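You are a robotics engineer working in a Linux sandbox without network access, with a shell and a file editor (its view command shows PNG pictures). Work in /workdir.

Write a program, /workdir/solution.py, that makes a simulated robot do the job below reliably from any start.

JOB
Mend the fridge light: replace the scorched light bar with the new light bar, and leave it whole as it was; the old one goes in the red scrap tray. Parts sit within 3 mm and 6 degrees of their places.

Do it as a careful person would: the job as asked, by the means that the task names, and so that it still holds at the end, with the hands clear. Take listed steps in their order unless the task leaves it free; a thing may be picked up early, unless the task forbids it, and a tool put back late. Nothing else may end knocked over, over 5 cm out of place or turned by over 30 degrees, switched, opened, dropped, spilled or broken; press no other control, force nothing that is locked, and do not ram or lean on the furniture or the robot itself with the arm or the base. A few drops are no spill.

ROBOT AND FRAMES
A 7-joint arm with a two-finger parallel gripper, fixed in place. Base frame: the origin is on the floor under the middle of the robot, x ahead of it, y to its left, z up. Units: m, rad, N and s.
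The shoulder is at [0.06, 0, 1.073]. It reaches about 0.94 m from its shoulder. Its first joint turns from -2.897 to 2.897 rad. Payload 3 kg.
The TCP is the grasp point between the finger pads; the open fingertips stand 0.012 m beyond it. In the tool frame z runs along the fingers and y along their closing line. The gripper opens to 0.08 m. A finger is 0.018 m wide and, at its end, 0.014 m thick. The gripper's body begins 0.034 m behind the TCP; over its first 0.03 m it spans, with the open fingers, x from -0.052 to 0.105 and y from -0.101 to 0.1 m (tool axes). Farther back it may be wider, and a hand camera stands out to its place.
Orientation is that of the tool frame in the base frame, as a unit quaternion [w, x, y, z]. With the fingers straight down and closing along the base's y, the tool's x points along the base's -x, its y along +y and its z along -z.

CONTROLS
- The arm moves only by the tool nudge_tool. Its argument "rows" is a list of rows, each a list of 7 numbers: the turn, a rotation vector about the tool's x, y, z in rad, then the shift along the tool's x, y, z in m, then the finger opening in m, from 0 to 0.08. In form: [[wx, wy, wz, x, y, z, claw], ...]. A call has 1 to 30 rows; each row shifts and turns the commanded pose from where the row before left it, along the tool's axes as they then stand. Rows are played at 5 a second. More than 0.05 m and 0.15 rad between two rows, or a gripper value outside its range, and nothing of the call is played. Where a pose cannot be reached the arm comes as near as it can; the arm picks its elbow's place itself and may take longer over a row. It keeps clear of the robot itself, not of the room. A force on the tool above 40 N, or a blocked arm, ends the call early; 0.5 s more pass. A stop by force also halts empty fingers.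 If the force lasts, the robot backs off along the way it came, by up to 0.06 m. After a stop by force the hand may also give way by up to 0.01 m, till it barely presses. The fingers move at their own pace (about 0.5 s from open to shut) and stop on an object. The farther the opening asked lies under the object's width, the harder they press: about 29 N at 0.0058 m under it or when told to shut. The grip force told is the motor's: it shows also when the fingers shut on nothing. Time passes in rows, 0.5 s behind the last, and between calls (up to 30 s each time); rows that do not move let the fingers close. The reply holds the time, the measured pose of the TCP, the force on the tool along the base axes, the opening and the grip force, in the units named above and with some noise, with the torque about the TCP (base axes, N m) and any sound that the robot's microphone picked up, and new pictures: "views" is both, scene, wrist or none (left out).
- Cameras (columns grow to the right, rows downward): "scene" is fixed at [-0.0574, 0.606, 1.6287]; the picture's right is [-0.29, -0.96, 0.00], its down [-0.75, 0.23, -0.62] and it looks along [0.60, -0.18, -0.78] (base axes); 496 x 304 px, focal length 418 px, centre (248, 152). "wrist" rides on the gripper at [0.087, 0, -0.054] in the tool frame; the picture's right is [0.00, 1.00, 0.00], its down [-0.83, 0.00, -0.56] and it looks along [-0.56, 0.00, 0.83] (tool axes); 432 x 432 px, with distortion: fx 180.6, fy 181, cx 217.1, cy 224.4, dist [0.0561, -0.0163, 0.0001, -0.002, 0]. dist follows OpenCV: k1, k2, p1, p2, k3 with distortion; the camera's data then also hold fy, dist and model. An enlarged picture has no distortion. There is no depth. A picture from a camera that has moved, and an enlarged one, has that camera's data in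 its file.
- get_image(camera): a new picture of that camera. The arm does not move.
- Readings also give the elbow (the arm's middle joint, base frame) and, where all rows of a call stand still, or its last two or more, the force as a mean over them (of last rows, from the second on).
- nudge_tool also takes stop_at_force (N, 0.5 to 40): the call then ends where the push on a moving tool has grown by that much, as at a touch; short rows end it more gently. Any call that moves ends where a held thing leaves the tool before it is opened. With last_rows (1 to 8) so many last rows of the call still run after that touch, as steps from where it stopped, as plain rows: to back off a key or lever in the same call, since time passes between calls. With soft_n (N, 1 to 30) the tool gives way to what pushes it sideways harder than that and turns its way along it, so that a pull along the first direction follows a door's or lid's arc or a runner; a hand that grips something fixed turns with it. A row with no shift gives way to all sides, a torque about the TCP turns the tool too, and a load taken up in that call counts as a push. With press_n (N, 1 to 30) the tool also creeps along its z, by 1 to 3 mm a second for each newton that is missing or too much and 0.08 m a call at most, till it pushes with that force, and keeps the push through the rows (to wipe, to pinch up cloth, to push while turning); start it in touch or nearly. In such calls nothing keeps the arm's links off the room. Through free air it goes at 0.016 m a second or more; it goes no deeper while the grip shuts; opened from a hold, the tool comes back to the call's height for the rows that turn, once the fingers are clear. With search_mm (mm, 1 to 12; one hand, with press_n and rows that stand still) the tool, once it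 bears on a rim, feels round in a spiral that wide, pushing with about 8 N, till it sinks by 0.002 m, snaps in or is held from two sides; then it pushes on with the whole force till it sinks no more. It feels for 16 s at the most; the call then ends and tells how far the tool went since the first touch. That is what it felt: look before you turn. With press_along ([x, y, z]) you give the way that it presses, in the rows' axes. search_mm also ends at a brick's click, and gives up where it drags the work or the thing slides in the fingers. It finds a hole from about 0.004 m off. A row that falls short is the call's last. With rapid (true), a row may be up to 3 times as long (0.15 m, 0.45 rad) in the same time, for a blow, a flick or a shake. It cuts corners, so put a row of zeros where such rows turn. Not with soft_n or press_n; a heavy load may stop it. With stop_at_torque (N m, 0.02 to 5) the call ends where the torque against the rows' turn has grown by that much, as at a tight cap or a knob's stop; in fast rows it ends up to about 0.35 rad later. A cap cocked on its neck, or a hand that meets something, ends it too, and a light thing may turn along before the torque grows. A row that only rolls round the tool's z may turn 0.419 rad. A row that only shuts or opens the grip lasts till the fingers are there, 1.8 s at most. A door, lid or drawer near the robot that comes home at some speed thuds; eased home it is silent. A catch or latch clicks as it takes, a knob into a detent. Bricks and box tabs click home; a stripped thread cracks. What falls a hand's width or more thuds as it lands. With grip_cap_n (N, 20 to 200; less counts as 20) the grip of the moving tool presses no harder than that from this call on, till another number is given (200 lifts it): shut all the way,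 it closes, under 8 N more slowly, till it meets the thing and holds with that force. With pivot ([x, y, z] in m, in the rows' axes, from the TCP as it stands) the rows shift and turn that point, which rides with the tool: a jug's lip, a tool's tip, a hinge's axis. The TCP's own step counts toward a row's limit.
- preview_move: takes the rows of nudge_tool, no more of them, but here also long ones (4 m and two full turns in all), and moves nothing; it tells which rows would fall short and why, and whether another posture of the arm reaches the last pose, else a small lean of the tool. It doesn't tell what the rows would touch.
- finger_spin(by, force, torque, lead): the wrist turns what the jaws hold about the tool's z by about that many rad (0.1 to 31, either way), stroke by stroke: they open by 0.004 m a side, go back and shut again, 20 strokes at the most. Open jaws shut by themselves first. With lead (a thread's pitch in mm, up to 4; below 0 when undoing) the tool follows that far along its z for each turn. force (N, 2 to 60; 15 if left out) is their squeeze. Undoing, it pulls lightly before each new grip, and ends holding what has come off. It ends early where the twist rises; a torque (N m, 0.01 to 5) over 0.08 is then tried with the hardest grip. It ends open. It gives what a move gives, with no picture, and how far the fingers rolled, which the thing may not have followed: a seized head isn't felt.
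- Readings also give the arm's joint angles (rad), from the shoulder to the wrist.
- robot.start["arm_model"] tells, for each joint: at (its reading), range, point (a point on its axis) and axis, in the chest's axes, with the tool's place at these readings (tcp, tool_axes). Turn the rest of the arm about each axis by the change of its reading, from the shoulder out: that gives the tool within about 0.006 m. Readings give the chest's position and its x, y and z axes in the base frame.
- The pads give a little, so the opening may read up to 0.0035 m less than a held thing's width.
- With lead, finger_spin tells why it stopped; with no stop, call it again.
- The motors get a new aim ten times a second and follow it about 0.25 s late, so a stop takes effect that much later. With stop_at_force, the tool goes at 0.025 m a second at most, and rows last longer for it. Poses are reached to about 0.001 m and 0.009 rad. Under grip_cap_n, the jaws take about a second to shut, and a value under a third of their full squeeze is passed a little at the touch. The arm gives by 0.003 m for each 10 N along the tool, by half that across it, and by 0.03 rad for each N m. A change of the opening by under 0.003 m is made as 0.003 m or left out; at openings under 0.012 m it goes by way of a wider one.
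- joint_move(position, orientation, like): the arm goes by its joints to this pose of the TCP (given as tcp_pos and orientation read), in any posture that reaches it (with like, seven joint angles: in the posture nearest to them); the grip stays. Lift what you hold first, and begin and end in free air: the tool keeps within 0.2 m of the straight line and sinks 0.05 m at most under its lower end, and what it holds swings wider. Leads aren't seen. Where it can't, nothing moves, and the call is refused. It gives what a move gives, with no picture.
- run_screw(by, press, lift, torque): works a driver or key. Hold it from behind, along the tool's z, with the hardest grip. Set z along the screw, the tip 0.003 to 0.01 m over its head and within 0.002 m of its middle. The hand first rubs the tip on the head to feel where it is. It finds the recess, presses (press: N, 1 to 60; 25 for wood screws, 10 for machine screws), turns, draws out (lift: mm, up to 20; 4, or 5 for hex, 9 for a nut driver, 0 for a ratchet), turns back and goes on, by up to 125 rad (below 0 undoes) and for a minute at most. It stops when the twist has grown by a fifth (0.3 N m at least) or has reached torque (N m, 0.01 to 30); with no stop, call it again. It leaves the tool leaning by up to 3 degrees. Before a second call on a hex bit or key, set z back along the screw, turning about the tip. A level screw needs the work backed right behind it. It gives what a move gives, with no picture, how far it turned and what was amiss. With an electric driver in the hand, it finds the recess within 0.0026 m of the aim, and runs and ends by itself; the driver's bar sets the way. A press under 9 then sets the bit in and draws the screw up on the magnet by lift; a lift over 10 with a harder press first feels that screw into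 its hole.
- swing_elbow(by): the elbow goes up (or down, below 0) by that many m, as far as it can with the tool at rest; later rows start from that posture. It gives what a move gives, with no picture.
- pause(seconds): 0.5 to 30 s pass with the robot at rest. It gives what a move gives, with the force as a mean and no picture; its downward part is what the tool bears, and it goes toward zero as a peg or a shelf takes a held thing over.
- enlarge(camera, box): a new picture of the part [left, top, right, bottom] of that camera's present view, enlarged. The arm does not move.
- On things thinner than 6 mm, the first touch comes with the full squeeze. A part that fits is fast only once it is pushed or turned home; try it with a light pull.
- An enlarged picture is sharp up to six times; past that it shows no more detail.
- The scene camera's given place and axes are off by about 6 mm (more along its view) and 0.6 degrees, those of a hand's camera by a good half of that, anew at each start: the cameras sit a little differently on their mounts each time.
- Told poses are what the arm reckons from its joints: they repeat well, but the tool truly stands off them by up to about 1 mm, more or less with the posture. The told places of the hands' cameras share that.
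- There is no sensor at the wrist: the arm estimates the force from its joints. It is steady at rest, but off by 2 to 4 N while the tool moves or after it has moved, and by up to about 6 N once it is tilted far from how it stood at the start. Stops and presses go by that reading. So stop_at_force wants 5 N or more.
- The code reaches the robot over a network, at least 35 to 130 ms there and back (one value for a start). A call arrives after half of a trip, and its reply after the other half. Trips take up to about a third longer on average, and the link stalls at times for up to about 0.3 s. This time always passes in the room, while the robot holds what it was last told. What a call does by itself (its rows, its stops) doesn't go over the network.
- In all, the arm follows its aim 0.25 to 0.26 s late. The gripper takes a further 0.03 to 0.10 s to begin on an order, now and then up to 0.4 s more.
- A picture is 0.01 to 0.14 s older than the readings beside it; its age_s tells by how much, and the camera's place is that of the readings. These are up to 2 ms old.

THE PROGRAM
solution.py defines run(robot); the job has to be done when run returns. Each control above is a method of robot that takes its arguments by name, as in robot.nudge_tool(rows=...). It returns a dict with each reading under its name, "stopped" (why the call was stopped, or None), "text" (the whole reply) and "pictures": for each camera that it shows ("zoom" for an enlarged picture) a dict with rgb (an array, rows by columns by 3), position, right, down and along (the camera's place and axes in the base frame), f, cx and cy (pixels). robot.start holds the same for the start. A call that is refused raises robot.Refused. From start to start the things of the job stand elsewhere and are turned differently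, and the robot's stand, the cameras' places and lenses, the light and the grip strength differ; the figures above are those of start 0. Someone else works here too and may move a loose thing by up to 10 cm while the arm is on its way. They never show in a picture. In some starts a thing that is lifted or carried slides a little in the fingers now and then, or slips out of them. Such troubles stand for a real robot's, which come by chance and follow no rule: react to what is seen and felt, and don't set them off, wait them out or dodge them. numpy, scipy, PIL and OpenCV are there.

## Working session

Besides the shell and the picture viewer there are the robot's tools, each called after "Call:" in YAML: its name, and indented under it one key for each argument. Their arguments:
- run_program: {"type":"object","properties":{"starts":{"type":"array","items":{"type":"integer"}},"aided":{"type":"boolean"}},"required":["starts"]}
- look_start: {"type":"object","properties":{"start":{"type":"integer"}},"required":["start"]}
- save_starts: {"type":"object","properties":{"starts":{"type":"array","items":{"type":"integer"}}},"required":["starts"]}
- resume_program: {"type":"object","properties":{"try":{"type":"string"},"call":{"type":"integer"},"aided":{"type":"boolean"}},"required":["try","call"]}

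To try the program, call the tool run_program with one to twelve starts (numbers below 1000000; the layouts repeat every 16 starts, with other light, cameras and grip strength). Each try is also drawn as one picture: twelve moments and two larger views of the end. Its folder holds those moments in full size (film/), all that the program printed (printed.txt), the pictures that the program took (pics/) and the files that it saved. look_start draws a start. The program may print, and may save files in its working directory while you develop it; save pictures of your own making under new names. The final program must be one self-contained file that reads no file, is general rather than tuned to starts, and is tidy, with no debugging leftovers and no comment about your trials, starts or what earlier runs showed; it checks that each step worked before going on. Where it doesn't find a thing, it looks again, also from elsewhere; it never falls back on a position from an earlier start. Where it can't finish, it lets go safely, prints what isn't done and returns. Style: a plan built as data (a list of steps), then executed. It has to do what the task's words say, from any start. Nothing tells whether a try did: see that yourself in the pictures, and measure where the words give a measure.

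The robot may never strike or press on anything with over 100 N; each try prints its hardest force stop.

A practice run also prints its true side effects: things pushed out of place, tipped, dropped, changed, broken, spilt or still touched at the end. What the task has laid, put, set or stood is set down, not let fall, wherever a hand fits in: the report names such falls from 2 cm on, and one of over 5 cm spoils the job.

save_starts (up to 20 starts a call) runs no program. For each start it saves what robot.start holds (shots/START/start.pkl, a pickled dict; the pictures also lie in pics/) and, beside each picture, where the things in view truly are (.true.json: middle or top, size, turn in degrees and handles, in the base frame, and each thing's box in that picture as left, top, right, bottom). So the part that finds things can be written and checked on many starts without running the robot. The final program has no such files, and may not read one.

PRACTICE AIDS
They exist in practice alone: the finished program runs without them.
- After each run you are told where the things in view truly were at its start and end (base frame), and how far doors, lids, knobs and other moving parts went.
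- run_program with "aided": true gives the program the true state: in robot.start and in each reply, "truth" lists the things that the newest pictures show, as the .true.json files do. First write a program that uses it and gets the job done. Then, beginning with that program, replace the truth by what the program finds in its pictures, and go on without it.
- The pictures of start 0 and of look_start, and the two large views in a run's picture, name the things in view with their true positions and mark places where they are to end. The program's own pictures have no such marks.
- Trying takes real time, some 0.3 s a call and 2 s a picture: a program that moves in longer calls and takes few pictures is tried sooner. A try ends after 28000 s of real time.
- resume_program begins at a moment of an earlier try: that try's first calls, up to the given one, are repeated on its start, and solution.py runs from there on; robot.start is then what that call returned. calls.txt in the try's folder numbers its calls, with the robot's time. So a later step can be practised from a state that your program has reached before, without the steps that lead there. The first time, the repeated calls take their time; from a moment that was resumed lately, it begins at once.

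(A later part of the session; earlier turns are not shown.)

```bash
cd /workdir && sed -n 331,800p dev/src/e_job.py
```

```text
            for along, pitch, roll, skew, wider, higher, side in options[costs.argsort()]:
                opening = min(kind.opening + wider, WIDE_OPEN)
                grasp = (sides[int(side)] @ pose((along, 0, kind.grip_z + higher), (0, 0, skew))
                         @ pose(turn=(roll, 0, 0)) @ pose(turn=(0, pitch, 0)) @ DOWN)
                lowest = moved(grasp, np.vstack(fingers(opening)))[:, 2].min() - self.bench
                grasp = raised(grasp, max(0, 0.0015 - lowest))
                if self.usable(grasp, opening, margin, spare=0.004):
                    return grasp, opening
        raise Stuck(f"the {part.name} cannot be reached")

    def resting(self):
        """The held part's pose on a level spot, as nearly upright as the hand can put it."""
        kind = self.held.kind
        wanted = pose(turn=(0, kind.righting, 0))
        fingers_way = (wanted @ inv(self.grip))[:3, 2]
        axis, slant = np.cross(fingers_way, (0, 0, -1)), np.arccos(np.clip(-fingers_way[2], -1, 1))
        for angle in span(0, slant, 0.03):
            lean = pose(turn=angle * axis / max(norm(axis), 1e-9)) @ wanted
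            lean = raised(lean, -moved(lean, kind.shape.corners if kind.righting else kind.box)[:, 2].min())
            if moved(lean @ inv(self.grip), HAND_BODY)[:, 2].min() > 0.005:
                break
        return lean

    def free_spot(self):
        """Bare bench for the held part: near the jig, far from the edge, out of later steps' way."""
        part, kind, lean = self.held, self.held.kind, self.resting()
        room, inland = self.chart.room()
        needed = [moved(self.tray.pose @ pose((0, 0, 0.02), (0, 0, turn)) @ DOWN, hand_points(0.04))
                  for turn in (0, np.pi)]
        bar = self.parts["new bar"]
        if bar in self.others() and not self.seated(bar):
            grasp, opening = self.grasp_for(bar)
            needed.append(moved(grasp, hand_points(opening)))
        offsets = grid(np.arange(-0.45, 0.6, 0.0125), np.arange(-0.35, 0.35, 0.0125), [0])
        shelter = np.minimum(inland[self.chart.cells(moved(self.jig.pose, offsets))], 0.22)
        offsets = offsets[(norm(offsets, axis=1) - 1.8 * shelter).argsort()]
        for margin, border in ((0.009, 0.04), (0.009, 0.025), (0.004, 0.015)):
            for offset in offsets:
                spot = self.jig.pose @ pose(offset)
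                if room[self.chart.cells(moved(spot, kind.skin))].min() < border:
                    continue
                if not (self.usable(raised(spot, kind.grip_z) @ DOWN, kind.opening, margin, 0.02)
                        and self.gap(moved(spot, kind.skin), self.others()) > min(border, 0.03)
                        and self.gap(np.vstack(needed), [Thing(part.name, kind, pose=spot)]) > 0.004):
                    continue
                for turned in (spot @ lean, spot @ pose(turn=(0, 0, np.pi)) @ lean):
                    if self.usable(turned @ inv(self.grip), kind.opening, 0.003, 0.01):
                        return turned
        raise Stuck(f"there is no room to lay the {part.name} down")

    def tray_spot(self):
        """The most level pose on the tray's floor at which the hand can let the held bar go."""
        kind = self.held.kind
        options = grid((0, 0.012, -0.012), (0, 0.009, -0.009), (0, 0.15, -0.15),
                       np.linspace(-0.32, 0.32, 9), np.linspace(-0.32, 0.32, 9))
        costs = abs(options) @ (1 / 0.03, 1 / 0.02, 1 / 0.3, 1 / 0.08, 1 / 0.04)
        for x, y, skew, roll, pitch in options[costs.argsort()]:
            lean = pose(turn=(0, 0, skew)) @ pose(turn=(roll, 0, 0)) @ pose(turn=(0, pitch, 0))
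            lowest = moved(lean, kind.box)[:, 2].min()
            spots = [self.tray.pose @ pose((x, y, TRAY_FLOOR[2] - lowest), (0, 0, turn)) @ lean
                     for turn in (0, np.pi)]
            for spot in sorted(spots, key=lambda T: -T[:3, 0] @ self.jig.pose[:3, 0]):
                if (self.usable(spot @ inv(self.grip), kind.opening - 0.004, 0.004, 0.006)
                        and self.gap(moved(spot, kind.skin), self.others()) > 0.003):
                    return spot
        raise Stuck("the scrap tray cannot be reached")

    # ---- handling parts

    def check_grip(self):
        """Notice by the fingers' opening when the part is not, or no longer, between them."""
        part = self.held
        if abs(self.arm.width + 0.0006 - part.kind.size[1]) > 0.003:
            last, seat = self.arm.at @ self.grip, self.jig.pose @ part.seat
            part.lost, part.fell = norm((last - seat)[:2, 3]) > 0.01, True
            part.pose, self.held = last if part.lost else seat, None
            self.arm.set_fingers(part.kind.opening)
            raise Setback(f"the {part.name} is not in the hand")

    def inspect_grip(self):
        """Measure how the held part sits between the fingers, in which it may have slid."""
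        self.check_grip()
        part, kind = self.held, self.held.kind
        view = self.eye.shoot(moved(self.arm.at @ self.grip, kind.box))
        expected, screens = view.tool @ self.grip, self.screens(part)
        slack = GRIPPED if self.off_centre else (GRIPPED[0], 0.0005, *GRIPPED[2:])
        near = [expected @ pose((x, 0, z)) for x, z in
                ((0, 0), (0.0012, 0), (-0.0012, 0), (0, 0.0012), (0, -0.0012))]
        found, support = fit_pose([view], kind, near, slack, 0.002, screens)
        if support < 0.75:
            far = [expected @ pose((x, 0, z), (0, pitch, 0)) for x, z, pitch in
                   grid((0, 0.005, -0.005, 0.01, -0.01), (0, -0.005), (0, 0.12, -0.12))]
            other, better = fit_pose([view], kind, far, ASKEW, 0.004, screens)
            if better > support + 0.12:
                found, support = other, better
        self.sure = support > 0.55
        if self.sure:
            self.grip = inv(view.tool) @ found
            self.off_centre = self.off_centre or self.grip[1, 3]

    def pick(self, part):
        arm, kind = self.arm, part.kind
        grasp, opening = self.grasp_for(part)
        seated = self.seated(part)
        self.travel(raised(grasp, 0.03 if seated else self.HOVER), opening)
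        if arm.feel_towards(grasp, step=0.005):
            blocked = arm.at[2, 3] - grasp[2, 3] > 0.003
            arm.follow(raised(arm.aim, self.HOVER if blocked else 0.001))
            if blocked:
                raise Setback(f"something is in the way of the {part.name}")
        arm.set_fingers(0.0, rows=5)
        grip = inv(arm.at) @ part.pose
        pitch, turn = np.arctan2(grip[0, 2], -grip[2, 2]), 0.0
        if kind is CLIP_ON_ITS_SIDE:
            turn = np.round(np.arctan2(-grip[1, 0], -grip[1, 1]) / (np.pi / 2)) * np.pi / 2
        self.grip = (pose((grip[0, 3], self.off_centre, grip[2, 3]), (0, -pitch, 0))
                     @ DOWN @ pose(turn=(0, 0, turn)))
        self.held, self.sure = part, kind.round or abs(grip[1, 1]) > 0.997
        top = raised(grasp, self.OVER_PINS - part.seat[2, 3] if seated else self.HOVER)
        try:
            self.check_grip()
            if seated:
                self.met.setdefault(part.name, shift_of(arm.at @ self.grip))
                arm.follow(raised(grasp, 0.016), step=0.003)
        finally:
            arm.glide(top, step=0.015)
        self.check_grip()

    def let_go(self, opening, then):
        part = self.held
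        part.pose, part.fell, self.held = self.arm.at @ self.grip, False, None
        self.arm.set_fingers(opening)
        self.arm.glide(raised(self.arm.aim, 0.04), step=0.02)
        self.arm.glide(then)

    def lay(self, spot, opening):
        """Lower the held part to a resting place until it is felt to bear, and let go."""
        arm, part = self.arm, self.held
        self.travel(raised(spot @ inv(self.grip), self.HOVER))
        if not part.kind.righting:
            self.inspect_grip()
        goal = spot @ inv(self.grip)
        if not arm.feel_towards(raised(goal, 0.005), step=0.005):
            arm.feel_towards(raised(goal, -0.008))
        self.check_grip()
        if arm.at[2, 3] - goal[2, 3] > 0.005:
            arm.follow(raised(goal, self.HOVER))
            raise Setback(f"something lies where the {part.name} was to go")
        self.let_go(opening, raised(goal, self.HOVER))
        part.pose = levelled(part.pose)
        part.pose[2, 3] = self.bench + (TRAY_FLOOR[2] if self.lies(part, "tray") else 0)

    def seat_for_hand(self, part):
        """A part's seat, reckoned from where the hand met the two clips on their pins."""
        first, second = self.met["first clip"], self.met["second clip"]
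        (x, y, _), (along_x, along_y, _) = (first + second) / 2, first - second
        return pose((x, y, self.bench), (0, 0, np.arctan2(along_y, along_x))) @ part.seat

    def fit(self, nudge):
        """Lower the held part into its seat, push it home if it is a push fit, and let go."""
        arm, part = self.arm, self.held
        seat = self.seat_for_hand(part)
        above = raised(seat, self.OVER_PINS - part.seat[2, 3])
        self.travel(above @ inv(self.grip))
        self.inspect_grip()
        if not self.plainly_held():
            raise Setback(f"the {part.name} sits badly in the hand")
        goal = seat @ pose((*nudge, 0)) @ inv(self.grip)
        entry = 0.003 if part.kind in (COVER, DIFFUSER) else PIN_TOP - part.seat[2, 3]

        def height():
            self.check_grip()
            return arm.at[2, 3] - goal[2, 3]

        if not (arm.feel_towards(raised(goal, entry + 0.004), step=0.005)
                or arm.feel_towards(raised(goal, 0.004), step=0.004)):
            arm.feel_towards(raised(goal, -0.006))
        bears = 0.0045 if part.kind.snaps else 0.0015
        if bears < height() < entry + 0.003:
            arm.feel_for_hole()
        snapped = part.kind.snaps and height() < bears and arm.press()
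        if not snapped and height() > 0.0015:
            arm.glide(raised(arm.aim, 0.02), above @ inv(self.grip), step=0.01)
            raise Setback(f"the {part.name} does not go into its seat")
        self.let_go(part.kind.opening, self.over_jig())
        part.pose = self.jig.pose @ part.seat

    def plainly_held(self):
        """Whether the grip is good enough to fit the part with."""
        kind = self.held.kind
        x, _, z = shift_of(inv(self.grip))
        return (self.sure and not kind.righting and abs(x) < 0.003 + 0.13 * kind.size[0]
                and -0.0015 < z - kind.grip_z < 0.005
                and (abs(turn_of(self.grip @ DOWN)) < (0.02, 0.11, 0.02)).all())

    def move(self, name, goal):
        """Bring a part to the bench, the tray or its seat, and see that it lies there."""
        part, trouble = self.parts[name], "it does not lie right"
        nudges = itertools.cycle(self.NUDGES)
        for _ in range(self.ATTEMPTS):
            try:
                if self.held:
                    self.check_grip()
                else:
                    self.find(part)
                    if goal == "bench" and self.lies(part, goal):
                        return
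                    self.pick(part)
                if goal == "seat" and self.plainly_held():
                    self.fit(next(nudges))
                elif goal == "tray":
                    self.find(self.tray)
                    self.lay(self.tray_spot(), part.kind.opening - 0.004)
                else:
                    self.lay(self.free_spot(), part.kind.opening)
                if self.glance(part) and self.lies(part, goal):
                    return
            except Setback as setback:
                trouble = setback
        raise Stuck(f"gave up on the {name}: {trouble}")

    def withdraw(self):
        """Leave the hand empty and well above the bench."""
        try:
            if self.held:
                self.lay(self.free_spot(), self.held.kind.opening)
            if self.jig.pose is not None:
                self.travel(next(self.stations(shift_of(self.jig.pose))), WIDE_OPEN)
        except (Setback, Stuck) as trouble:
            print(f"Could not withdraw: {trouble}.")


def run(robot):
    job = Job(robot)
    for number, (_, action, *arguments) in enumerate(PLAN):
        try:
            getattr(job, action)(*arguments)
        except (Setback, Stuck, robot.Refused) as trouble:
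            print(f"Stopped: {trouble}.")
            print("Not done: " + "; ".join(step[0] for step in PLAN[number:]) + ".")
            break
    job.withdraw()
```

```bash
cd /workdir && cat dev/src/z_debug.py dev/src/x_drop.py dev/lg.py dev/ev.py dev/pk.py; ls runs | tail -20
```

```text
# ================================================================ DEV ONLY
import time as _time, pickle as _pickle, traceback as _tb, os as _os, sys as _sys
np.set_printoptions(precision=2, suppress=True, linewidth=220)
_D = dict(n=0, job=None, cmd=None, last=None, t0=_time.process_time(), pic=0)
def _log(*a):
    with open('log.txt', 'a') as f: print(*a, file=f)
def _tw(T): return ' '.join('%.1f' % v for v in shift_of(T) * 1000) + ' | ' + ' '.join('%.0f' % v for v in turn_of(T) * 1000)
def _rel(T):
    j = _D['job']
    return T if j is None or j.jig.pose is None else inv(j.jig.pose) @ T
class _Robot:
    def __init__(s, r): s._r = r; s.start = r.start; s.Refused = r.Refused
    def __getattr__(s, name):
        def call(**kw):
            _D['n'] += 1
            r = getattr(s._r, name)(**kw)
            if r.get('truth'): _D['truth'] = r['truth']
            if name == 'enlarge':
                _D['pic'] += 1
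                _log('  #%d pic %s' % (_D['n'], kw['box']), *[(t['name'], t['centre'], t['yaw'], t['tilt']) for t in r.get('truth') or [] if t['name'] not in ('leaflet', 'red scrap tray')])
            elif 'tcp_pos' in r:
                known = ('t:','tcp_pos','orientation','force','wrist_torque','width','grip_force','joint','elbow','chest','pictures','truth','stopped in','stops so far','joints allow','mean force')
                w, x, y, z = r['orientation']; at = pose(r['tcp_pos'], Rotation.from_quat([x, y, z, w]).as_rotvec())
                goal = _D['job'].arm.aim
                for row in kw.get('rows', []): goal = goal @ pose(row[3:6], row[:3])
                opts = {k: v for k, v in kw.items() if k not in ('rows', 'grip_cap_n')}
                _log('  #%d t%.1f n%d' % (_D['n'], r['t'], len(kw.get('rows', []))), opts or '', 'at', _tw(_rel(at) @ DOWN), ' err', _tw(inv(goal @ DOWN) @ at @ DOWN), ' F', r['force'], 'w%.1f/%.0f g%.0f q7 %.2f' % (r['width'] * 1000, kw['rows'][-1][6] * 1000 if 'rows' in kw else -1, r['grip_force'], r['joint angles'][6]), (r['stopped'] or '')[:60].replace('the force on the tool changed by as much as', 'touch'), [x for x in r['text'].split('\n') if not x.startswith(known)] or '')
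            return r
        return call
def _draw(view, shape, Tcam, screens, name):
    im = np.clip(view.rgb, 0, 255).astype(np.uint8)[:, :, ::-1].copy()
    try:
        c = moved(Tcam, shape.corners)
        i, j, t, normal, tint = edge_samples(view, shape, c, screens)
        at = view.pixels(c[i] + t * (c[j] - c[i]))
        if len(i):
            off, found = nearest_edges(view, at, normal, tint, 2.0)
            for a, o, g in zip(at, off, found):
                cv2.circle(im, tuple((a * 16).astype(int).tolist()), 12, (0, 255, 0) if g and abs(o) < 1.3 else (0, 0, 255) if g else (255, 0, 255), -1, cv2.LINE_AA, 4)
    except Exception as e: _log('draw', repr(e))
    _os.makedirs('fit', exist_ok=True)
    cv2.imwrite('fit/%s.jpg' % name, im, [cv2.IMWRITE_JPEG_QUALITY, 88])
_vi = View.__init__
def _v(self, picture, *a): _vi(self, picture, *a); self.raw = picture['rgb']
View.__init__ = _v
_fit_pose = fit_pose
def _vd(view): return dict(jpg=cv2.imencode('.png', view.raw)[1], gains=_D['job'].eye.gains, camera=view.camera, tool=view.tool, hand=view.hand, focal=view.focal, centre=view.centre)
def fit_pose(views, kind, guess, slack, reach, hidden_by=()):
    T, sup = _fit_pose(views, kind, guess, slack, reach, hidden_by); view = views[-1]
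    name = [k for k, v in globals().items() if v is kind][0]; guess = np.reshape(guess, (-1, 4, 4))[0]
    _log('    fit %s sup %.2f  at %s  moved %s' % (name, sup, _tw(_rel(T)), _tw(inv(guess) @ T)))
    _D['k'] = _D.get('k', 0) + 1
    tag = '%03d_%d_%s' % (_D['n'], _D['k'], name)
    _draw(view, kind.shape, inv(view.camera) @ T, view.screens(hidden_by), tag)
    _pickle.dump(dict(jpg=cv2.imencode('.png', view.raw)[1], n=_D['n'], name=name, gains=_D['job'].eye.gains, camera=view.camera, tool=view.tool, hand=view.hand, focal=view.focal, centre=view.centre, guess=guess, slack=slack, reach=reach, hidden=hidden_by, T=T, sup=sup, jig=_D['job'].jig.pose, more=[_vd(v) for v in views[:-1]], truth=_D.get('truth'), middle=_D.get('middle')), open('fit/%s.pk' % tag, 'wb'))
    return T, sup
_scour = scour
def scour(views, kind, middle):
    t = _time.process_time(); _D['middle'] = middle; r = _scour(views, kind, middle); _log('    scour %.1f s' % (_time.process_time() - t)); return r
_matches = Chart.matches
def _m(self, sketch, turns, count=4):
    r = _matches(self, sketch, turns, count); _log('    matches', sketch[0][0], np.array(r).round(3).tolist()); return r
Chart.matches = _m
def _wrap(cls, name):
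    f = getattr(cls, name)
    def g(self, *a, **k):
        _log(name, *[getattr(x, 'name', x) for x in a if isinstance(x, (str, Thing))], '(cpu %.1f)' % (_time.process_time() - _D['t0']))
        try: r = f(self, *a, **k)
        except (Setback, Stuck) as e:
            if not hasattr(e, 'told'): e.told = 1; _log('!!', type(e).__name__, e); _D.setdefault('ev', []).append(str(e))
            raise
        if name == 'calibrate': _log('   correction', _tw(self.eye.correction), 'jig', _tw(self.jig.pose))
        if name in ('inspect_grip', 'pick'): _log('   grip', _tw(inv(self.grip) @ DOWN))
        return r
    setattr(cls, name, g)
for _n in ('move', 'hunt', 'calibrate', 'pick', 'lay', 'fit', 'inspect_grip', 'withdraw', 'find'): _wrap(Job, _n)
_init = Job.__init__
def _i(self, robot): _init(self, robot); _D['job'] = self
Job.__init__ = _i
_run = run
def run(robot):
    try: _run(_Robot(robot))
    except Exception: _log(_tb.format_exc()); print(_tb.format_exc()[-600:])
    print('calls', _D['n'], 'pics', _D['pic'], _D.get('ev', ''))

# ---- simulated slips
_rng = np.random.default_rng(int(abs(hash(str(_time.time()))) % 1e9))
_P = dict(p=1.0, most=1, who=None)
_D['drops'] = {}
_pick0 = Job.pick
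def _pick(self, part):
    _D['doom'] = None
    
    if _rng.random() < _P['p'] and _D['drops'].get(part.name, 0) < _P['most'] and (not _P['who'] or _P['who'] in part.name):
        _D['doom'] = [int(_rng.choice([0, 0, 1, 2, 2, 3, 3, 4, 5])), part.pose[2, 3]]
    return _pick0(self, part)
Job.pick = _pick
_ga = _Robot.__getattr__
def _ga2(s, name):
    call = _ga(s, name)
    if name != 'nudge_tool': return call
    def f(**kw):
        j, doom = _D['job'], _D.get('doom')
        if not (j.held and doom) or set(kw) - {'rows', 'grip_cap_n'}: return call(**kw)
        T = j.arm.aim; rows = kw['rows']
        for k, row in enumerate(rows):
            T = T @ pose(row[3:6], row[:3])
            if (T @ j.grip)[2, 3] - doom[1] > 0.02 and any(abs(v) > 1e-4 for v in row[:6]):
                doom[0] -= 1
                if doom[0] < 0: break
        else: return call(**kw)
        _D['doom'] = None; _D['drops'][j.held.name] = _D['drops'].get(j.held.name, 0) + 1
        _log('DROP', j.held.name, _tw(_rel(T @ j.grip)))
        w = min(0.08, j.held.kind.size[1] + 0.012)
        rows = rows[:k] + [r[:6] + [w] for r in rows[k:k + 2]] + [[0] * 6 + [w]]
        call(**{**kw, 'rows': rows})
        r = dict(call(rows=[[0.0] * 7] * 3, grip_cap_n=40)); r['stopped'] = 'stopped in row 1: the held thing left the tool'
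        return r
    return f
_Robot.__getattr__ = _ga2
import sys,re,glob
# condensed log: lg.py run [from] [to] [v]
f=glob.glob('/workdir/runs/%s*/log.txt'%sys.argv[1])[0]
a=int(sys.argv[2]) if len(sys.argv)>2 else 0; b=int(sys.argv[3]) if len(sys.argv)>3 else 99999; v=len(sys.argv)>4
n=0
for l in open(f):
    l=l.rstrip(); m=re.match(r'  #(\d+) ',l)
    if m: n=int(m.group(1))
    if not a<=n<=b: continue
    if ' pic [' in l:
        if v and sys.argv[4]=='t': print(l)
        continue
    if m and not v and not ('stopped' in l or 'heard' in l or 'press' in l or "['" in l): continue
    l=re.sub(r"\{'stop_at_force': (\d+)\}",r'saf\1',l); l=re.sub(r' \(cpu [\d.]+\)','',l); l=re.sub(r' q7 \S+','',l); l=re.sub(r' err .*? F ',' F ',l)
    l=re.sub(r'stopped in row (\d+): touch.*?( \[|$)',r'TOUCH\2',l)
    if not v and re.match(r'(find|inspect_grip|    fit JIG)',l): continue
    print(l[:200])
import sys,re,glob
# show the log around the first k setbacks of a run:  ev.py run [k] [before] [skip]
f=glob.glob('/workdir/runs/%s/log.txt'%sys.argv[1])[0]; K=int(sys.argv[2]) if len(sys.argv)>2 else 2; B=int(sys.argv[3]) if len(sys.argv)>3 else 12; S=int(sys.argv[4]) if len(sys.argv)>4 else 0
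L=[]
for l in open(f):
    l=l.rstrip()
    if ' pic [' in l or re.match(r'(find|inspect_grip)',l): continue
    l=re.sub(r"\{'stop_at_force': (\d+)\}",r'saf',l); l=re.sub(r' \(cpu [\d.]+\)','',l); l=re.sub(r' q7 \S+','',l); l=re.sub(r' err .*? F ',' F ',l); l=re.sub(r' t[\d.]+ n',' n',l)
    l=re.sub(r'stopped in row (\d+): the force on the tool changed.*?( \[|$)',r'TOUCH\2',l); L.append(l[:170])
idx=[i for i,l in enumerate(L) if l.startswith('!!')][S:S+K]; show=sorted({j for i in idx for j in range(max(0,i-B),i+1)})
for a,j in zip([-1]+show,show):
    if j-a>1: print('...')
    print(L[j])
import sys,pickle,glob,cv2,numpy as np
sys.path.insert(0,'/workdir/dev')
import main as M
from main import *
def load(pat):
    f=sorted(glob.glob('/workdir/runs/%s.pk'%pat))[0]
    d=pickle.load(open(f,'rb')); raw=cv2.imdecode(d['jpg'],1)
    c=d['camera']
    pic=dict(rgb=raw,f=d['focal'],cx=d['centre'][0]+.5,cy=d['centre'][1]+.5,position=c[:3,3],right=c[:3,0],down=c[:3,1],along=c[:3,2])
    v=View(pic,d['gains']); v.tool=d['tool']; v.hand=d['hand']; d['view']=v; d['file']=f
    return d
def tw(T): return ' '.join('%.1f' % v for v in shift_of(T) * 1000) + ' | ' + ' '.join('%.0f' % v for v in turn_of(T) * 1000)
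def draw(view, shape, T, hidden, s=2, dots=True):
    im=np.clip(view.rgb,0,255).astype(np.uint8)[:,:,::-1].copy()
    im=cv2.resize(im,None,fx=s,fy=s,interpolation=cv2.INTER_CUBIC)
    if dots:
        c=moved(inv(view.camera)@T,shape.corners)
        i,j,t,normal,tint=edge_samples(view,shape,c,view.screens(hidden))
        at=view.pixels(c[i]+t*(c[j]-c[i]))
        if len(i):
            off,found=nearest_edges(view,at,normal,tint,2.0)
            for a,o,g in zip(at,off,found):
                cv2.circle(im,tuple(((a+.5)*s*16-8).astype(int).tolist()),20,(0,255,0) if g and abs(o)<1.3 else (0,0,255) if g else (255,0,255),-1,cv2.LINE_AA,4)
    return im
014_start32
014_start33
014_start34
014_start35
015_start13
015_start14
015_start15
015_start21
015_start28
015_start31
015_start34
015_start35
016_start21
017_start13
017_start14
017_start15
017_start28
017_start34
017_start35
018_start21
```

```bash
cd /workdir && ls runs/018_start21 && grep -n -E "DROP|^!!" runs/018_start21/log.txt; python3 dev/ev.py 018_start21 0 6 | cut -c1-220 | head -80
```

```text
calls.txt
film
film.png
fit
log.txt
pics
printed.txt
solution.py
256:DROP second clip 141.4 107.5 78.0 | -0 1 -1
259:!! Setback the arm was stopped on its way
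280:DROP second clip 174.2 129.5 78.0 | 0 1 261
283:!! Setback the arm was stopped on its way
```

```bash
cd /workdir && sed -n 245,345p runs/018_start21/log.txt | cut -c1-250; cat runs/018_start21/printed.txt
```

```text
find second clip (cpu 18.6)
  #140 t233.4 n11  at 174.0 125.6 66.7 | -0 0 6  err -0.6 0.2 -0.6 | -0 -0 6  F [-0.3, 0.0, 1.0] w35.9/36 g0 q7 -1.23  
  #141 pic [188, 202, 260, 274] ('new light bar', [0.272, 0.626, 0.78], -45.0, 0) ('reflector', [0.273, 0.625, 0.792], -45.0, 0) ('diffuser', [0.104, 0.741, 0.746], -45.0, 0) ('push clip', [0.484, 0.591, 0.747], -45.0, 0) ('push clip', [0.361, 0.485,
    fit CLIP sup 1.00  at 174.6 125.3 0.3 | 0 0 -1  moved 0.1 -0.1 0.1 | 0 0 -0
pick second clip (cpu 18.7)
  #142 t234.8 n3  at 174.0 125.5 66.7 | -0 0 6  err -0.6 0.2 -0.6 | -0 -0 6  F [-0.4, 0.0, 1.0] w35.9/36 g0 q7 -1.23  
  #143 t237.6 n11 {'stop_at_force': 6} at 174.8 125.9 15.8 | -2 -1 -3  err 0.2 0.6 0.5 | -2 -1 -3  F [0.1, 1.5, 1.7] w35.9/36 g0 q7 -1.21  
  #144 t239.4 n5  at 174.8 125.9 15.9 | -2 -1 -3  err 0.2 0.6 0.6 | -2 -1 -3  F [0.2, 1.4, 1.8] w15.1/0 g44 q7 -1.21  
  #145 t240.8 n4  at 174.5 125.7 67.8 | -2 -1 -3  err -0.2 0.3 0.5 | -2 -1 -3  F [0.9, 0.5, 0.1] w15.1/0 g43 q7 -1.22  
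   grip 0.2 0.0 15.6 | 0 -1 -0
fit (cpu 18.7)
DROP second clip 141.4 107.5 78.0 | -0 1 -1
  #146 t242.6 n5  at 108.4 89.7 93.7 | 2 1 -3  err -0.2 0.1 0.1 | 2 1 -3  F [0.4, 0.3, -0.1] w28.1/28 g0 q7 -1.10  
  #147 t244.0 n3  at 108.5 89.8 93.9 | 2 1 -3  err -66.1 -35.7 26.4 | 2 1 -2  F [0.4, 0.3, -0.1] w0.0/0 g33 q7 -1.10  
!! Setback the arm was stopped on its way
  #148 t245.2 n2  at 108.5 89.8 93.9 | 2 1 -3  err -0.1 0.2 0.0 | 2 1 -3  F [0.3, 0.4, -0.1] w35.9/36 g0 q7 -1.10  
find second clip (cpu 18.7)
hunt (cpu 18.7)
  #149 t250.3 n22  at 133.4 -5.9 359.9 | 147 187 -1304  err -1.0 -0.7 -0.3 | 3 1 -2  F [-0.8, 2.3, -0.5] w79.8/80 g0 q7 0.02  
  #150 pic [0, 0, 432, 432] ('new light bar', [0.272, 0.626, 0.78], -45.0, 0) ('reflector', [0.273, 0.625, 0.792], -45.0, 0) ('diffuser', [0.104, 0.741, 0.746], -45.0, 0) ('push clip', [0.487, 0.595, 0.747], -43.0, 0) ('push clip', [0.361, 0.485, 0.7
    matches white [[0.886, 0.346, 0.857, -0.622], [0.413, 0.866, 0.737, -0.772], [0.383, 0.206, 0.622, -0.722], [0.292, 0.181, 1.017, -1.422]]
    fit LEAFLET sup 0.71  at -111.8 215.9 0.0 | -0 0 173  moved -0.1 0.6 0.0 | -0 0 10
    matches green [[0.325, 0.362, 0.485, 0.0], [0.287, 0.487, 0.595, 0.0], [0.074, 0.935, 0.945, 0.0], [0.057, -0.018, 0.915, 0.0], [0.057, -0.023, 0.943, 0.0], [0.057, -0.028, 0.97, 0.0]]
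  #151 pic [152, 133, 224, 205] ('new light bar', [0.272, 0.626, 0.78], -45.0, 0) ('reflector', [0.273, 0.625, 0.792], -45.0, 0) ('diffuser', [0.104, 0.741, 0.746], -45.0, 0) ('push clip', [0.487, 0.595, 0.747], -43.0, 0) ('push clip', [0.361, 0.485,
    fit CLIP sup 1.00  at 174.0 130.8 -0.1 | 0 -0 785  moved 0.4 0.0 -0.1 | 0 -0 0
  #152 t258.0 n25  at 174.2 130.7 67.3 | 1 -2 260  err 0.2 -0.2 0.4 | 0 -2 -2  F [0.4, 1.0, 0.9] w35.9/36 g0 q7 -1.48  
  #153 pic [186, 202, 258, 274] ('new light bar', [0.272, 0.626, 0.78], -45.0, 0) ('reflector', [0.273, 0.625, 0.792], -45.0, 0) ('diffuser', [0.104, 0.741, 0.746], -45.0, 0) ('push clip', [0.487, 0.595, 0.747], -43.0, 0) ('push clip', [0.361, 0.485,
    fit CLIP sup 1.00  at 173.8 129.5 0.3 | 0 -0 785  moved -1.1 -0.8 0.3 | 0 -0 -0
pick second clip (cpu 20.7)
  #154 t259.4 n3  at 173.3 130.1 67.5 | 3 -1 260  err -0.4 0.7 0.2 | 2 -1 -2  F [0.4, 0.9, 1.0] w35.9/36 g0 q7 -1.48  
  #155 t262.2 n11 {'stop_at_force': 6} at 173.4 130.0 15.9 | 2 -4 260  err -0.3 0.6 0.6 | 1 -4 -2  F [-0.8, 1.2, 1.2] w35.9/36 g0 q7 -1.47  
  #156 t264.0 n5  at 173.3 129.9 15.8 | 3 -1 260  err -0.4 0.5 0.5 | 2 -1 -2  F [-0.8, 1.3, 1.2] w14.8/0 g43 q7 -1.47  
  #157 t265.6 n4  at 173.8 129.3 68.1 | 1 -2 260  err -0.1 -0.1 0.8 | 0 -2 -2  F [0.3, 0.2, -0.2] w14.8/0 g43 q7 -1.48  
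   grip -0.4 0.0 15.5 | -0 -1 -0
fit (cpu 20.8)
DROP second clip 174.2 129.5 78.0 | 0 1 261
  #158 t266.8 n3  at 173.8 129.5 93.6 | 3 -1 260  err -0.0 0.0 0.1 | 2 -1 -2  F [0.0, 0.8, 0.3] w27.8/28 g0 q7 -1.48  
  #159 t268.2 n3  at 173.8 129.5 93.5 | 3 -1 260  err -0.0 0.0 25.9 | 2 -1 -2  F [0.0, 0.7, 0.3] w0.0/0 g33 q7 -1.48  
!! Setback the arm was stopped on its way
  #160 t269.5 n2  at 173.8 129.5 93.5 | 3 -1 260  err -0.0 0.0 0.0 | 2 -1 -2  F [0.1, 0.8, 0.3] w35.9/36 g0 q7 -1.48  
find second clip (cpu 20.8)
hunt (cpu 20.8)
  #161 t275.1 n25  at 190.6 31.0 360.0 | 150 180 -1400  err -0.1 0.3 -0.0 | -3 -5 2  F [0.2, 0.9, 0.9] w79.8/80 g0 q7 0.03  
  #162 pic [0, 0, 432, 432] ('new light bar', [0.272, 0.626, 0.78], -45.0, 0) ('reflector', [0.273, 0.625, 0.792], -45.0, 0) ('diffuser', [0.104, 0.741, 0.746], -45.0, 0) ('push clip', [0.483, 0.584, 0.747], -44.0, 0) ('push clip', [0.361, 0.485, 0.7
    matches white [[0.886, 0.345, 0.857, -0.622], [0.422, 0.885, 0.717, -0.772], [0.323, 0.175, 1.012, -1.372], [0.267, 0.49, 0.757, -0.572]]
    fit LEAFLET sup 0.65  at -106.5 216.8 -0.0 | -0 0 173  moved 5.7 0.4 0.0 | -0 0 10
    matches green [[0.284, 0.485, 0.587, 0.0], [0.269, 0.362, 0.487, 0.0], [0.062, 0.107, 0.697, 0.0], [0.062, 0.102, 0.754, 0.0], [0.061, 0.105, 0.724, 0.0], [0.061, 0.072, 1.099, 0.0]]
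  #163 pic [182, 123, 254, 195] ('new light bar', [0.272, 0.626, 0.78], -45.0, 0) ('reflector', [0.273, 0.625, 0.792], -45.0, 0) ('diffuser', [0.104, 0.741, 0.746], -45.0, 0) ('push clip', [0.483, 0.584, 0.747], -44.0, 0) ('push clip', [0.361, 0.485,
    fit CLIP sup 1.00  at 178.9 120.7 -0.1 | 0 0 785  moved -0.4 -2.2 -0.1 | 0 -0 0
  #164 t282.7 n26  at 178.6 119.7 66.8 | 2 -4 263  err -0.6 -0.9 -0.1 | 1 -4 2  F [-0.3, 1.3, 0.6] w35.9/36 g0 q7 -1.48  
  #165 pic [186, 202, 258, 274] ('new light bar', [0.272, 0.626, 0.78], -45.0, 0) ('reflector', [0.273, 0.625, 0.792], -45.0, 0) ('diffuser', [0.104, 0.741, 0.746], -45.0, 0) ('push clip', [0.483, 0.584, 0.747], -44.0, 0) ('push clip', [0.361, 0.485,
    fit CLIP sup 1.00  at 178.8 119.8 0.2 | 0 -0 785  moved -0.7 -0.6 0.3 | 0 -0 -0
pick second clip (cpu 22.3)
  #166 t284.1 n3  at 178.6 119.9 67.0 | 2 -4 263  err -0.2 0.1 -0.2 | 1 -4 2  F [-0.3, 1.3, 0.6] w35.9/36 g0 q7 -1.48  
  #167 t286.9 n11 {'stop_at_force': 6} at 178.5 120.5 16.5 | 2 -4 263  err -0.1 0.8 1.3 | 1 -4 2  F [0.5, 0.7, 0.8] w35.9/36 g0 q7 -1.47  
  #168 t288.7 n5  at 178.5 120.5 16.3 | 2 -4 263  err -0.1 0.8 1.1 | 1 -4 2  F [0.5, 0.7, 0.9] w14.8/0 g43 q7 -1.47  
  #169 t290.1 n4  at 178.3 119.9 67.7 | 2 -4 263  err -0.4 0.3 0.5 | 1 -4 2  F [0.5, 2.2, 0.4] w14.8/0 g43 q7 -1.48  
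   grip -0.1 0.0 16.1 | 0 -4 -0
fit (cpu 22.4)
  #170 t292.9 n11  at -56.7 0.7 95.3 | -4 -2 6  err -0.0 0.5 1.2 | -4 2 5  F [0.8, 0.8, 1.0] w14.8/0 g43 q7 -0.84  
inspect_grip (cpu 22.4)
  #171 pic [190, 258, 262, 330] ('new light bar', [0.272, 0.626, 0.78], -45.0, 0) ('reflector', [0.273, 0.625, 0.792], -45.0, 0) ('diffuser', [0.104, 0.741, 0.746], -45.0, 0) ('push clip', [0.233, 0.666, 0.826], -59.0, 0) ('push clip', [0.361, 0.485,
    fit CLIP sup 1.00  at -56.5 0.6 79.2 | -3 -13 6  moved 0.6 -0.0 0.5 | 0 -13 0
   grip -0.5 0.0 15.6 | -0 9 0
  #172 t294.3 n3 {'stop_at_force': 6} at -55.7 0.3 84.0 | -2 10 -3  err 0.3 0.1 0.4 | -2 1 -4  F [0.4, 1.1, 1.6] w14.8/0 g43 q7 -0.83  
  #173 t295.5 n3 {'stop_at_force': 6} at -56.0 0.7 76.3 | -2 10 -3  err 0.0 0.5 0.7 | -2 1 -4  F [0.4, 1.1, 1.4] w14.8/0 g43 q7 -0.83  
  #174 t296.8 n6 {'stop_at_force': 6} at -55.8 0.6 73.6 | -2 10 -3  err 0.1 0.4 8.0 | -2 1 -4  F [0.1, 0.7, 1.5] w14.8/0 g43 q7 -0.83 stopped in row 3: the force on the tool changed by as much a 
  #175 t298.6 n6 {'press_n': 27} at -56.1 0.0 72.4 | 4 10 -1  err -0.1 -0.2 -1.2 | 4 2 -2  F [-2.5, -10.7, 27.0] w14.8/0 g44 q7 -0.83  ['heard: snap']
  #176 t300.6 n2  at -56.1 0.0 72.4 | 4 10 -1  err -0.1 -0.2 -0.0 | 4 2 -2  F [0.5, 1.2, 1.7] w35.9/36 g0 q7 -0.82  
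  #177 t301.8 n3  at -56.2 0.2 99.0 | -4 5 -1  err -0.1 -0.0 -13.4 | -4 -4 -2  F [1.3, 1.0, 0.4] w35.9/36 g0 q7 -0.83  
  #178 t302.9 n2  at 0.2 -0.4 125.4 | -1 8 -1  err 0.2 -0.4 0.4 | -1 8 -1  F [0.7, 1.6, 1.1] w35.9/36 g0 q7 -0.92  
  #179 pic [111, 77, 335, 301] ('new light bar', [0.272, 0.626, 0.78], -45.0, 0) ('reflector', [0.273, 0.625, 0.792], -45.0, 0) ('diffuser', [0.104, 0.741, 0.746], -45.0, 0) ('push clip', [0.233, 0.665, 0.804], -60.0, 0) ('push clip', [0.361, 0.485, 
    fit JIG sup 1.00  at 0.1 -0.1 0.0 | 0 -0 0  moved 0.1 -0.1 0.0 | 0 -0 0
    fit CLIP sup 1.00  at -57.2 -0.2 56.0 | 0 -0 -0  moved -1.1 -0.3 0.0 | 0 -0 -0
move first clip seat (cpu 22.6)
find first clip (cpu 22.6)
  #180 t305.8 n10  at 162.1 -36.9 66.9 | 1 -2 -1  err 0.0 -0.2 -0.4 | 1 -2 -2  F [-0.3, 0.6, 0.9] w35.9/36 g0 q7 -1.09  
  #181 pic [187, 203, 259, 275] ('new light bar', [0.272, 0.626, 0.78], -45.0, 0) ('reflector', [0.273, 0.625, 0.792], -45.0, 0) ('diffuser', [0.104, 0.741, 0.746], -45.0, 0) ('push clip', [0.233, 0.665, 0.804], -60.0, 0) ('push clip', [0.361, 0.485,
    fit CLIP sup 1.00  at 162.0 -36.8 0.3 | 0 0 1  moved -0.1 -0.1 0.0 | 0 0 -0
pick first clip (cpu 22.7)
  #182 t307.2 n3  at 162.0 -36.8 68.2 | 1 -2 -1  err 0.1 -0.0 0.9 | 1 -2 -2  F [-0.3, 0.8, 0.7] w35.9/36 g0 q7 -1.09  
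  #183 t310.0 n11 {'stop_at_force': 6} at 161.8 -36.3 14.8 | 1 -2 -1  err -0.2 0.4 -0.5 | 1 -2 -2  F [-0.2, 1.0, 0.8] w35.9/36 g0 q7 -1.04  
  #184 t311.8 n5  at 161.8 -36.5 15.0 | 1 -2 -1  err -0.2 0.3 -0.3 | 1 -2 -2  F [-0.2, 0.9, 1.3] w15.1/0 g43 q7 -1.04  
  #185 t313.2 n4  at 161.8 -37.2 66.5 | 1 -2 -1  err -0.2 -0.5 -0.8 | 1 -2 -2  F [0.4, 1.6, 0.5] w15.1/0 g43 q7 -1.08  
   grip -0.2 0.0 14.7 | -0 -2 -0
fit (cpu 22.7)
  #186 t315.3 n7  at 54.8 1.1 92.7 | 1 -2 -1  err -0.4 0.7 0.0 | 1 0 -2  F [1.1, 0.5, 0.1] w15.1/0 g43 q7 -0.97  
inspect_grip (cpu 22.8)
  #187 pic [190, 260, 262, 332] ('new light bar', [0.272, 0.626, 0.78], -45.0, 0) ('reflector', [0.273, 0.625, 0.792], -45.0, 0) ('diffuser', [0.104, 0.741, 0.746], -45.0, 0) ('push clip', [0.233, 0.665, 0.804], -60.0, 0) ('push clip', [0.312, 0.587,
    fit CLIP sup 1.00  at 54.9 0.9 78.1 | 3 -1 -2  moved 0.4 -0.0 0.2 | 0 1 0
   grip -0.6 0.0 14.5 | -0 -3 0
  #188 t316.6 n3 {'stop_at_force': 6} at 54.4 1.0 82.3 | 1 -2 -1  err -0.3 0.6 -0.2 | 1 1 -2  F [1.0, 0.8, 0.9] w15.1/0 g43 q7 -0.96  
  #189 t318.1 n3 {'stop_at_force': 6} at 54.9 0.8 77.4 | 1 -2 -1  err 0.2 0.4 2.9 | 1 1 -2  F [0.6, 1.2, 0.4] w15.1/0 g43 q7 -0.96 stopped in row 3: the force on the tool changed by as much a 
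  #190 t325.2 n2 {'press_n': 8, 'search_mm': 3} at 56.3 0.0 72.7 | 8 6 7  err 1.5 -0.4 -4.7 | 8 9 7  F [0.2, 1.2, 1.5] w14.8/0 g43 q7 -0.96 stopped in row 2: it sank and bears again, or is held from t ['the tool went since the first touch: [0.0005, -
  #191 t327.0 n6 {'press_n': 27} at 55.6 0.1 71.4 | 8 6 7  err -0.7 0.1 -1.3 | 8 9 7  F [-5.7, -8.6, 26.1] w14.8/0 g43 q7 -0.96  ['heard: snap']
  #192 t329.1 n2  at 55.6 0.1 71.4 | 2 1 7  err -0.7 0.1 0.0 | 2 4 7  F [0.2, 1.1, 0.7] w35.9/36 g0 q7 -0.96  
  #193 t330.4 n3  at 56.4 -0.1 98.1 | 5 4 5  err 0.1 -0.1 -13.3 | 5 7 5  F [-0.3, 1.5, 0.2] w35.9/36 g0 q7 -0.98  
  #194 t331.4 n2  at 0.3 0.1 126.1 | 6 2 4  err 0.3 0.1 1.1 | 6 2 4  F [1.1, 1.8, 0.8] w35.9/36 g0 q7 -0.91  
  #195 pic [125, 79, 327, 281] ('new light bar', [0.272, 0.626, 0.78], -45.0, 0) ('reflector', [0.273, 0.625, 0.792], -45.0, 0) ('diffuser', [0.104, 0.741, 0.746], -45.0, 0) ('push clip', [0.233, 0.665, 0.804], -60.0, 0) ('push clip', [0.312, 0.586, 
    fit JIG sup 1.00  at 0.1 -0.0 -0.0 | 0 -0 -0  moved 0.1 -0.0 -0.0 | 0 -0 -0
    fit CLIP sup 1.00  at 56.0 -0.0 56.0 | 0 0 0  moved 0.1 -0.1 0.0 | 0 -0 0
calls 226 pics 52 ['the arm was stopped on its way', 'the arm was stopped on its way']
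```

Call:
run_program:
  starts: [13,14,15,28,34,35]
  aided: true

```text
start 13: the program ran to its end; ended at 169 s after 85 calls; force stops 0; side effects: none; picture: runs/019_start13/film.png
truly, at the start (base frame, m): new light bar middle [0.509, 0.642, 0.746], turned -168.0 degrees; reflector middle [0.202, 0.697, 0.792], turned -45.0 degrees; diffuser middle [0.202, 0.697, 0.802], turned -45.0 degrees; push clip middle [0.162, 0.736, 0.804], turned -45.0 degrees; light cover middle [0.202, 0.697, 0.795], turned -45.0 degrees; red scrap tray top [0.338, 0.412, 0.744], turned -11.0 degrees; scrap tray middle [0.338, 0.412, 0.752], turned -11.0 degrees
truly, at the end (base frame, m): new light bar middle [0.509, 0.642, 0.746], turned -168.0 degrees; reflector middle [0.202, 0.697, 0.792], turned -45.0 degrees; diffuser middle [0.026, 0.733, 0.746], turned -45.0 degrees; push clip middle [0.184, 0.714, 0.799], turned -49.0 degrees; push clip middle [0.209, 0.556, 0.747], turned -44.0 degrees; light cover middle [0.104, 0.599, 0.761], turned -45.0 degrees; scorched light bar middle [0.202, 0.697, 0.78], turned -45.0 degrees; red scrap tray top [0.338, 0.412, 0.744], turned -11.0 degrees; scrap tray middle [0.338, 0.412, 0.752], turned -11.0 degrees
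Stopped: the second clip cannot be reached.
Not done: pull the second clip; lift the reflector off; lay the scorched bar in the scrap tray; set the new bar on the pins; put the reflector back; push the second clip home; push the first clip home; put the diffuser back; snap the cover on.
calls 85 pics 26 ['the arm was stopped on its way', 'the arm was stopped on its way', 'the second clip cannot be reached']

start 14: the program ran to its end; ended at 358 s after 212 calls; force stops 0; side effects: none; picture: runs/019_start14/film.png
truly, at the start (base frame, m): new light bar middle [0.497, 0.573, 0.746], turned -5.0 degrees; reflector middle [0.307, 0.661, 0.792], turned -45.0 degrees; diffuser middle [0.307, 0.661, 0.802], turned -45.0 degrees; push clip middle [0.268, 0.701, 0.804], turned -45.0 degrees; push clip middle [0.347, 0.622, 0.804], turned -45.0 degrees; light cover middle [0.307, 0.661, 0.795], turned -45.0 degrees; red scrap tray top [0.424, 0.384, 0.744], turned -84.0 degrees; scrap tray middle [0.424, 0.384, 0.752], turned -84.0 degrees
truly, at the end (base frame, m): new light bar middle [0.307, 0.661, 0.78], turned -45.0 degrees; reflector middle [0.307, 0.662, 0.792], turned -45.0 degrees; diffuser middle [0.307, 0.662, 0.802], turned -45.0 degrees; push clip middle [0.268, 0.701, 0.804], turned -45.0 degrees; push clip middle [0.347, 0.622, 0.804], turned -52.0 degrees; light cover middle [0.307, 0.661, 0.795], turned -45.0 degrees; scorched light bar middle [0.424, 0.384, 0.75], turned -84.0 degrees; red scrap tray top [0.424, 0.384, 0.744], turned -84.0 degrees; scrap tray middle [0.424, 0.384, 0.752], turned -84.0 degrees
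calls 212 pics 47 ['the arm was stopped on its way']

start 15: the program ran to its end; ended at 356 s after 235 calls; force stops 0; side effects: none; picture: runs/019_start15/film.png
truly, at the start (base frame, m): new light bar middle [0.592, 0.336, 0.746], turned 106.0 degrees; reflector middle [0.485, 0.4, 0.792], turned -90.0 degrees; diffuser middle [0.485, 0.4, 0.802], turned -90.0 degrees; push clip middle [0.485, 0.456, 0.804], turned -90.0 degrees; push clip middle [0.485, 0.344, 0.804], turned -90.0 degrees; light cover middle [0.485, 0.4, 0.795], turned -90.0 degrees; scorched light bar middle [0.485, 0.4, 0.78], turned -90.0 degrees; red scrap tray top [0.649, 0.106, 0.744], turned 16.0 degrees; scrap tray middle [0.649, 0.106, 0.752], turned 16.0 degrees; leaflet middle [0.772, 0.537, 0.873], turned -86.0 degrees
truly, at the end (base frame, m): new light bar middle [0.484, 0.4, 0.78], turned 90.0 degrees; reflector middle [0.485, 0.401, 0.792], turned -90.0 degrees; diffuser middle [0.485, 0.401, 0.802], turned -90.0 degrees; push clip middle [0.485, 0.456, 0.804], turned -90.0 degrees; push clip middle [0.485, 0.344, 0.804], turned -86.0 degrees; light cover middle [0.485, 0.4, 0.795], turned -90.0 degrees; scorched light bar middle [0.649, 0.106, 0.75], turned -164.0 degrees; red scrap tray top [0.649, 0.106, 0.744], turned 16.0 degrees
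calls 235 pics 53 ['the arm was stopped on its way', 'the arm was stopped on its way', 'the cover does not go into its seat']

start 28: the program ran to its end; ended at 456 s after 259 calls; force stops 0; side effects: none; picture: runs/019_start28/film.png
truly, at the start (base frame, m): new light bar middle [0.441, 0.698, 0.746], turned -21.0 degrees; reflector middle [0.237, 0.732, 0.792], turned -45.0 degrees; diffuser middle [0.237, 0.732, 0.802], turned -45.0 degrees; push clip middle [0.197, 0.771, 0.804], turned -45.0 degrees; push clip middle [0.276, 0.692, 0.804], turned -45.0 degrees; light cover middle [0.237, 0.732, 0.795], turned -45.0 degrees; red scrap tray top [0.546, 0.554, 0.744], turned -123.0 degrees; scrap tray middle [0.546, 0.554, 0.752], turned -123.0 degrees
truly, at the end (base frame, m): new light bar middle [0.237, 0.732, 0.78], turned -45.0 degrees; reflector middle [0.236, 0.732, 0.792], turned -45.0 degrees; diffuser middle [0.236, 0.732, 0.802], turned -45.0 degrees; push clip middle [0.197, 0.771, 0.804], turned -121.0 degrees; push clip middle [0.276, 0.692, 0.804], turned 129.0 degrees; light cover middle [0.237, 0.732, 0.795], turned -45.0 degrees; scorched light bar middle [0.547, 0.553, 0.75], turned -123.0 degrees; red scrap tray top [0.546, 0.554, 0.744], turned -123.0 degrees
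calls 259 pics 59 ['the arm was stopped on its way', 'the arm was stopped on its way', 'the arm was stopped on its way', 'the arm was stopped on its way']

start 34: the program ran to its end; ended at 391 s after 244 calls; force stops 0; side effects: none; picture: runs/019_start34/film.png
truly, at the start (base frame, m): new light bar middle [0.551, 0.542, 0.746], turned 44.0 degrees; reflector middle [0.343, 0.626, 0.792], turned -45.0 degrees; diffuser middle [0.343, 0.626, 0.802], turned -45.0 degrees; push clip middle [0.303, 0.665, 0.804], turned -45.0 degrees; push clip middle [0.382, 0.586, 0.804], turned -45.0 degrees; light cover middle [0.343, 0.626, 0.795], turned -45.0 degrees; scorched light bar middle [0.343, 0.626, 0.78], turned -45.0 degrees; red scrap tray top [0.473, 0.373, 0.744], turned -34.0 degrees
truly, at the end (base frame, m): new light bar middle [0.343, 0.626, 0.78], turned -45.0 degrees; reflector middle [0.343, 0.627, 0.792], turned -45.0 degrees; diffuser middle [0.343, 0.626, 0.802], turned -45.0 degrees; push clip middle [0.303, 0.665, 0.804], turned -40.0 degrees; push clip middle [0.382, 0.586, 0.804], turned 143.0 degrees; light cover middle [0.343, 0.626, 0.795], turned -45.0 degrees; scorched light bar middle [0.474, 0.373, 0.75], turned -34.0 degrees; red scrap tray top [0.473, 0.373, 0.744], turned -34.0 degrees; scrap tray middle [0.473, 0.373, 0.752], turned -34.0 degrees
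calls 244 pics 56 ['the arm was stopped on its way', 'the arm was stopped on its way']

start 35: the program ran to its end; ended at 391 s after 221 calls; force stops 0; side effects: none; picture: runs/019_start35/film.png
truly, at the start (base frame, m): new light bar middle [0.82, 0.13, 0.746], turned -174.0 degrees; reflector middle [0.635, 0.45, 0.792], turned -90.0 degrees; diffuser middle [0.635, 0.45, 0.802], turned -90.0 degrees; push clip middle [0.635, 0.506, 0.804], turned -90.0 degrees; push clip middle [0.635, 0.394, 0.804], turned -90.0 degrees; light cover middle [0.635, 0.45, 0.795], turned -90.0 degrees; scorched light bar middle [0.635, 0.45, 0.78], turned -90.0 degrees; red scrap tray top [0.598, 0.106, 0.744], turned -70.0 degrees; scrap tray middle [0.598, 0.106, 0.752], turned -70.0 degrees
truly, at the end (base frame, m): new light bar middle [0.636, 0.449, 0.78], turned -90.0 degrees; reflector middle [0.636, 0.45, 0.792], turned -90.0 degrees; diffuser middle [0.535, 0.299, 0.746], turned -90.0 degrees; push clip middle [0.635, 0.506, 0.804], turned -91.0 degrees; push clip middle [0.598, 0.273, 0.748], turned 174.0 degrees; light cover middle [0.498, 0.449, 0.761], turned -90.0 degrees; scorched light bar middle [0.602, 0.101, 0.75], turned -72.0 degrees; red scrap tray top [0.601, 0.101, 0.744], turned -72.0 degrees; leaflet middle [0.887, 0.421, 0.873], turned -75.0 degrees
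Stopped: gave up on the first clip: something lies where the first clip was to go.
Not done: push the first clip home; put the diffuser back; snap the cover on.
calls 221 pics 46 ['the arm was stopped on its way', 'the arm was stopped on its way', 'the arm was stopped on its way', 'something lies where the first clip was to go', 'something lies where the first clip was to go', 'something lies where the first clip was to go', 'something lies where the first clip was to go', 'something lies where the first clip was to go', 'something lies where the first clip was to go', 'something lies where the first clip was to go', 'something lies where the first clip was to go', 'something lies where the first clip was to go', 'gave up on the first clip: something lies where the first clip was to go']
```

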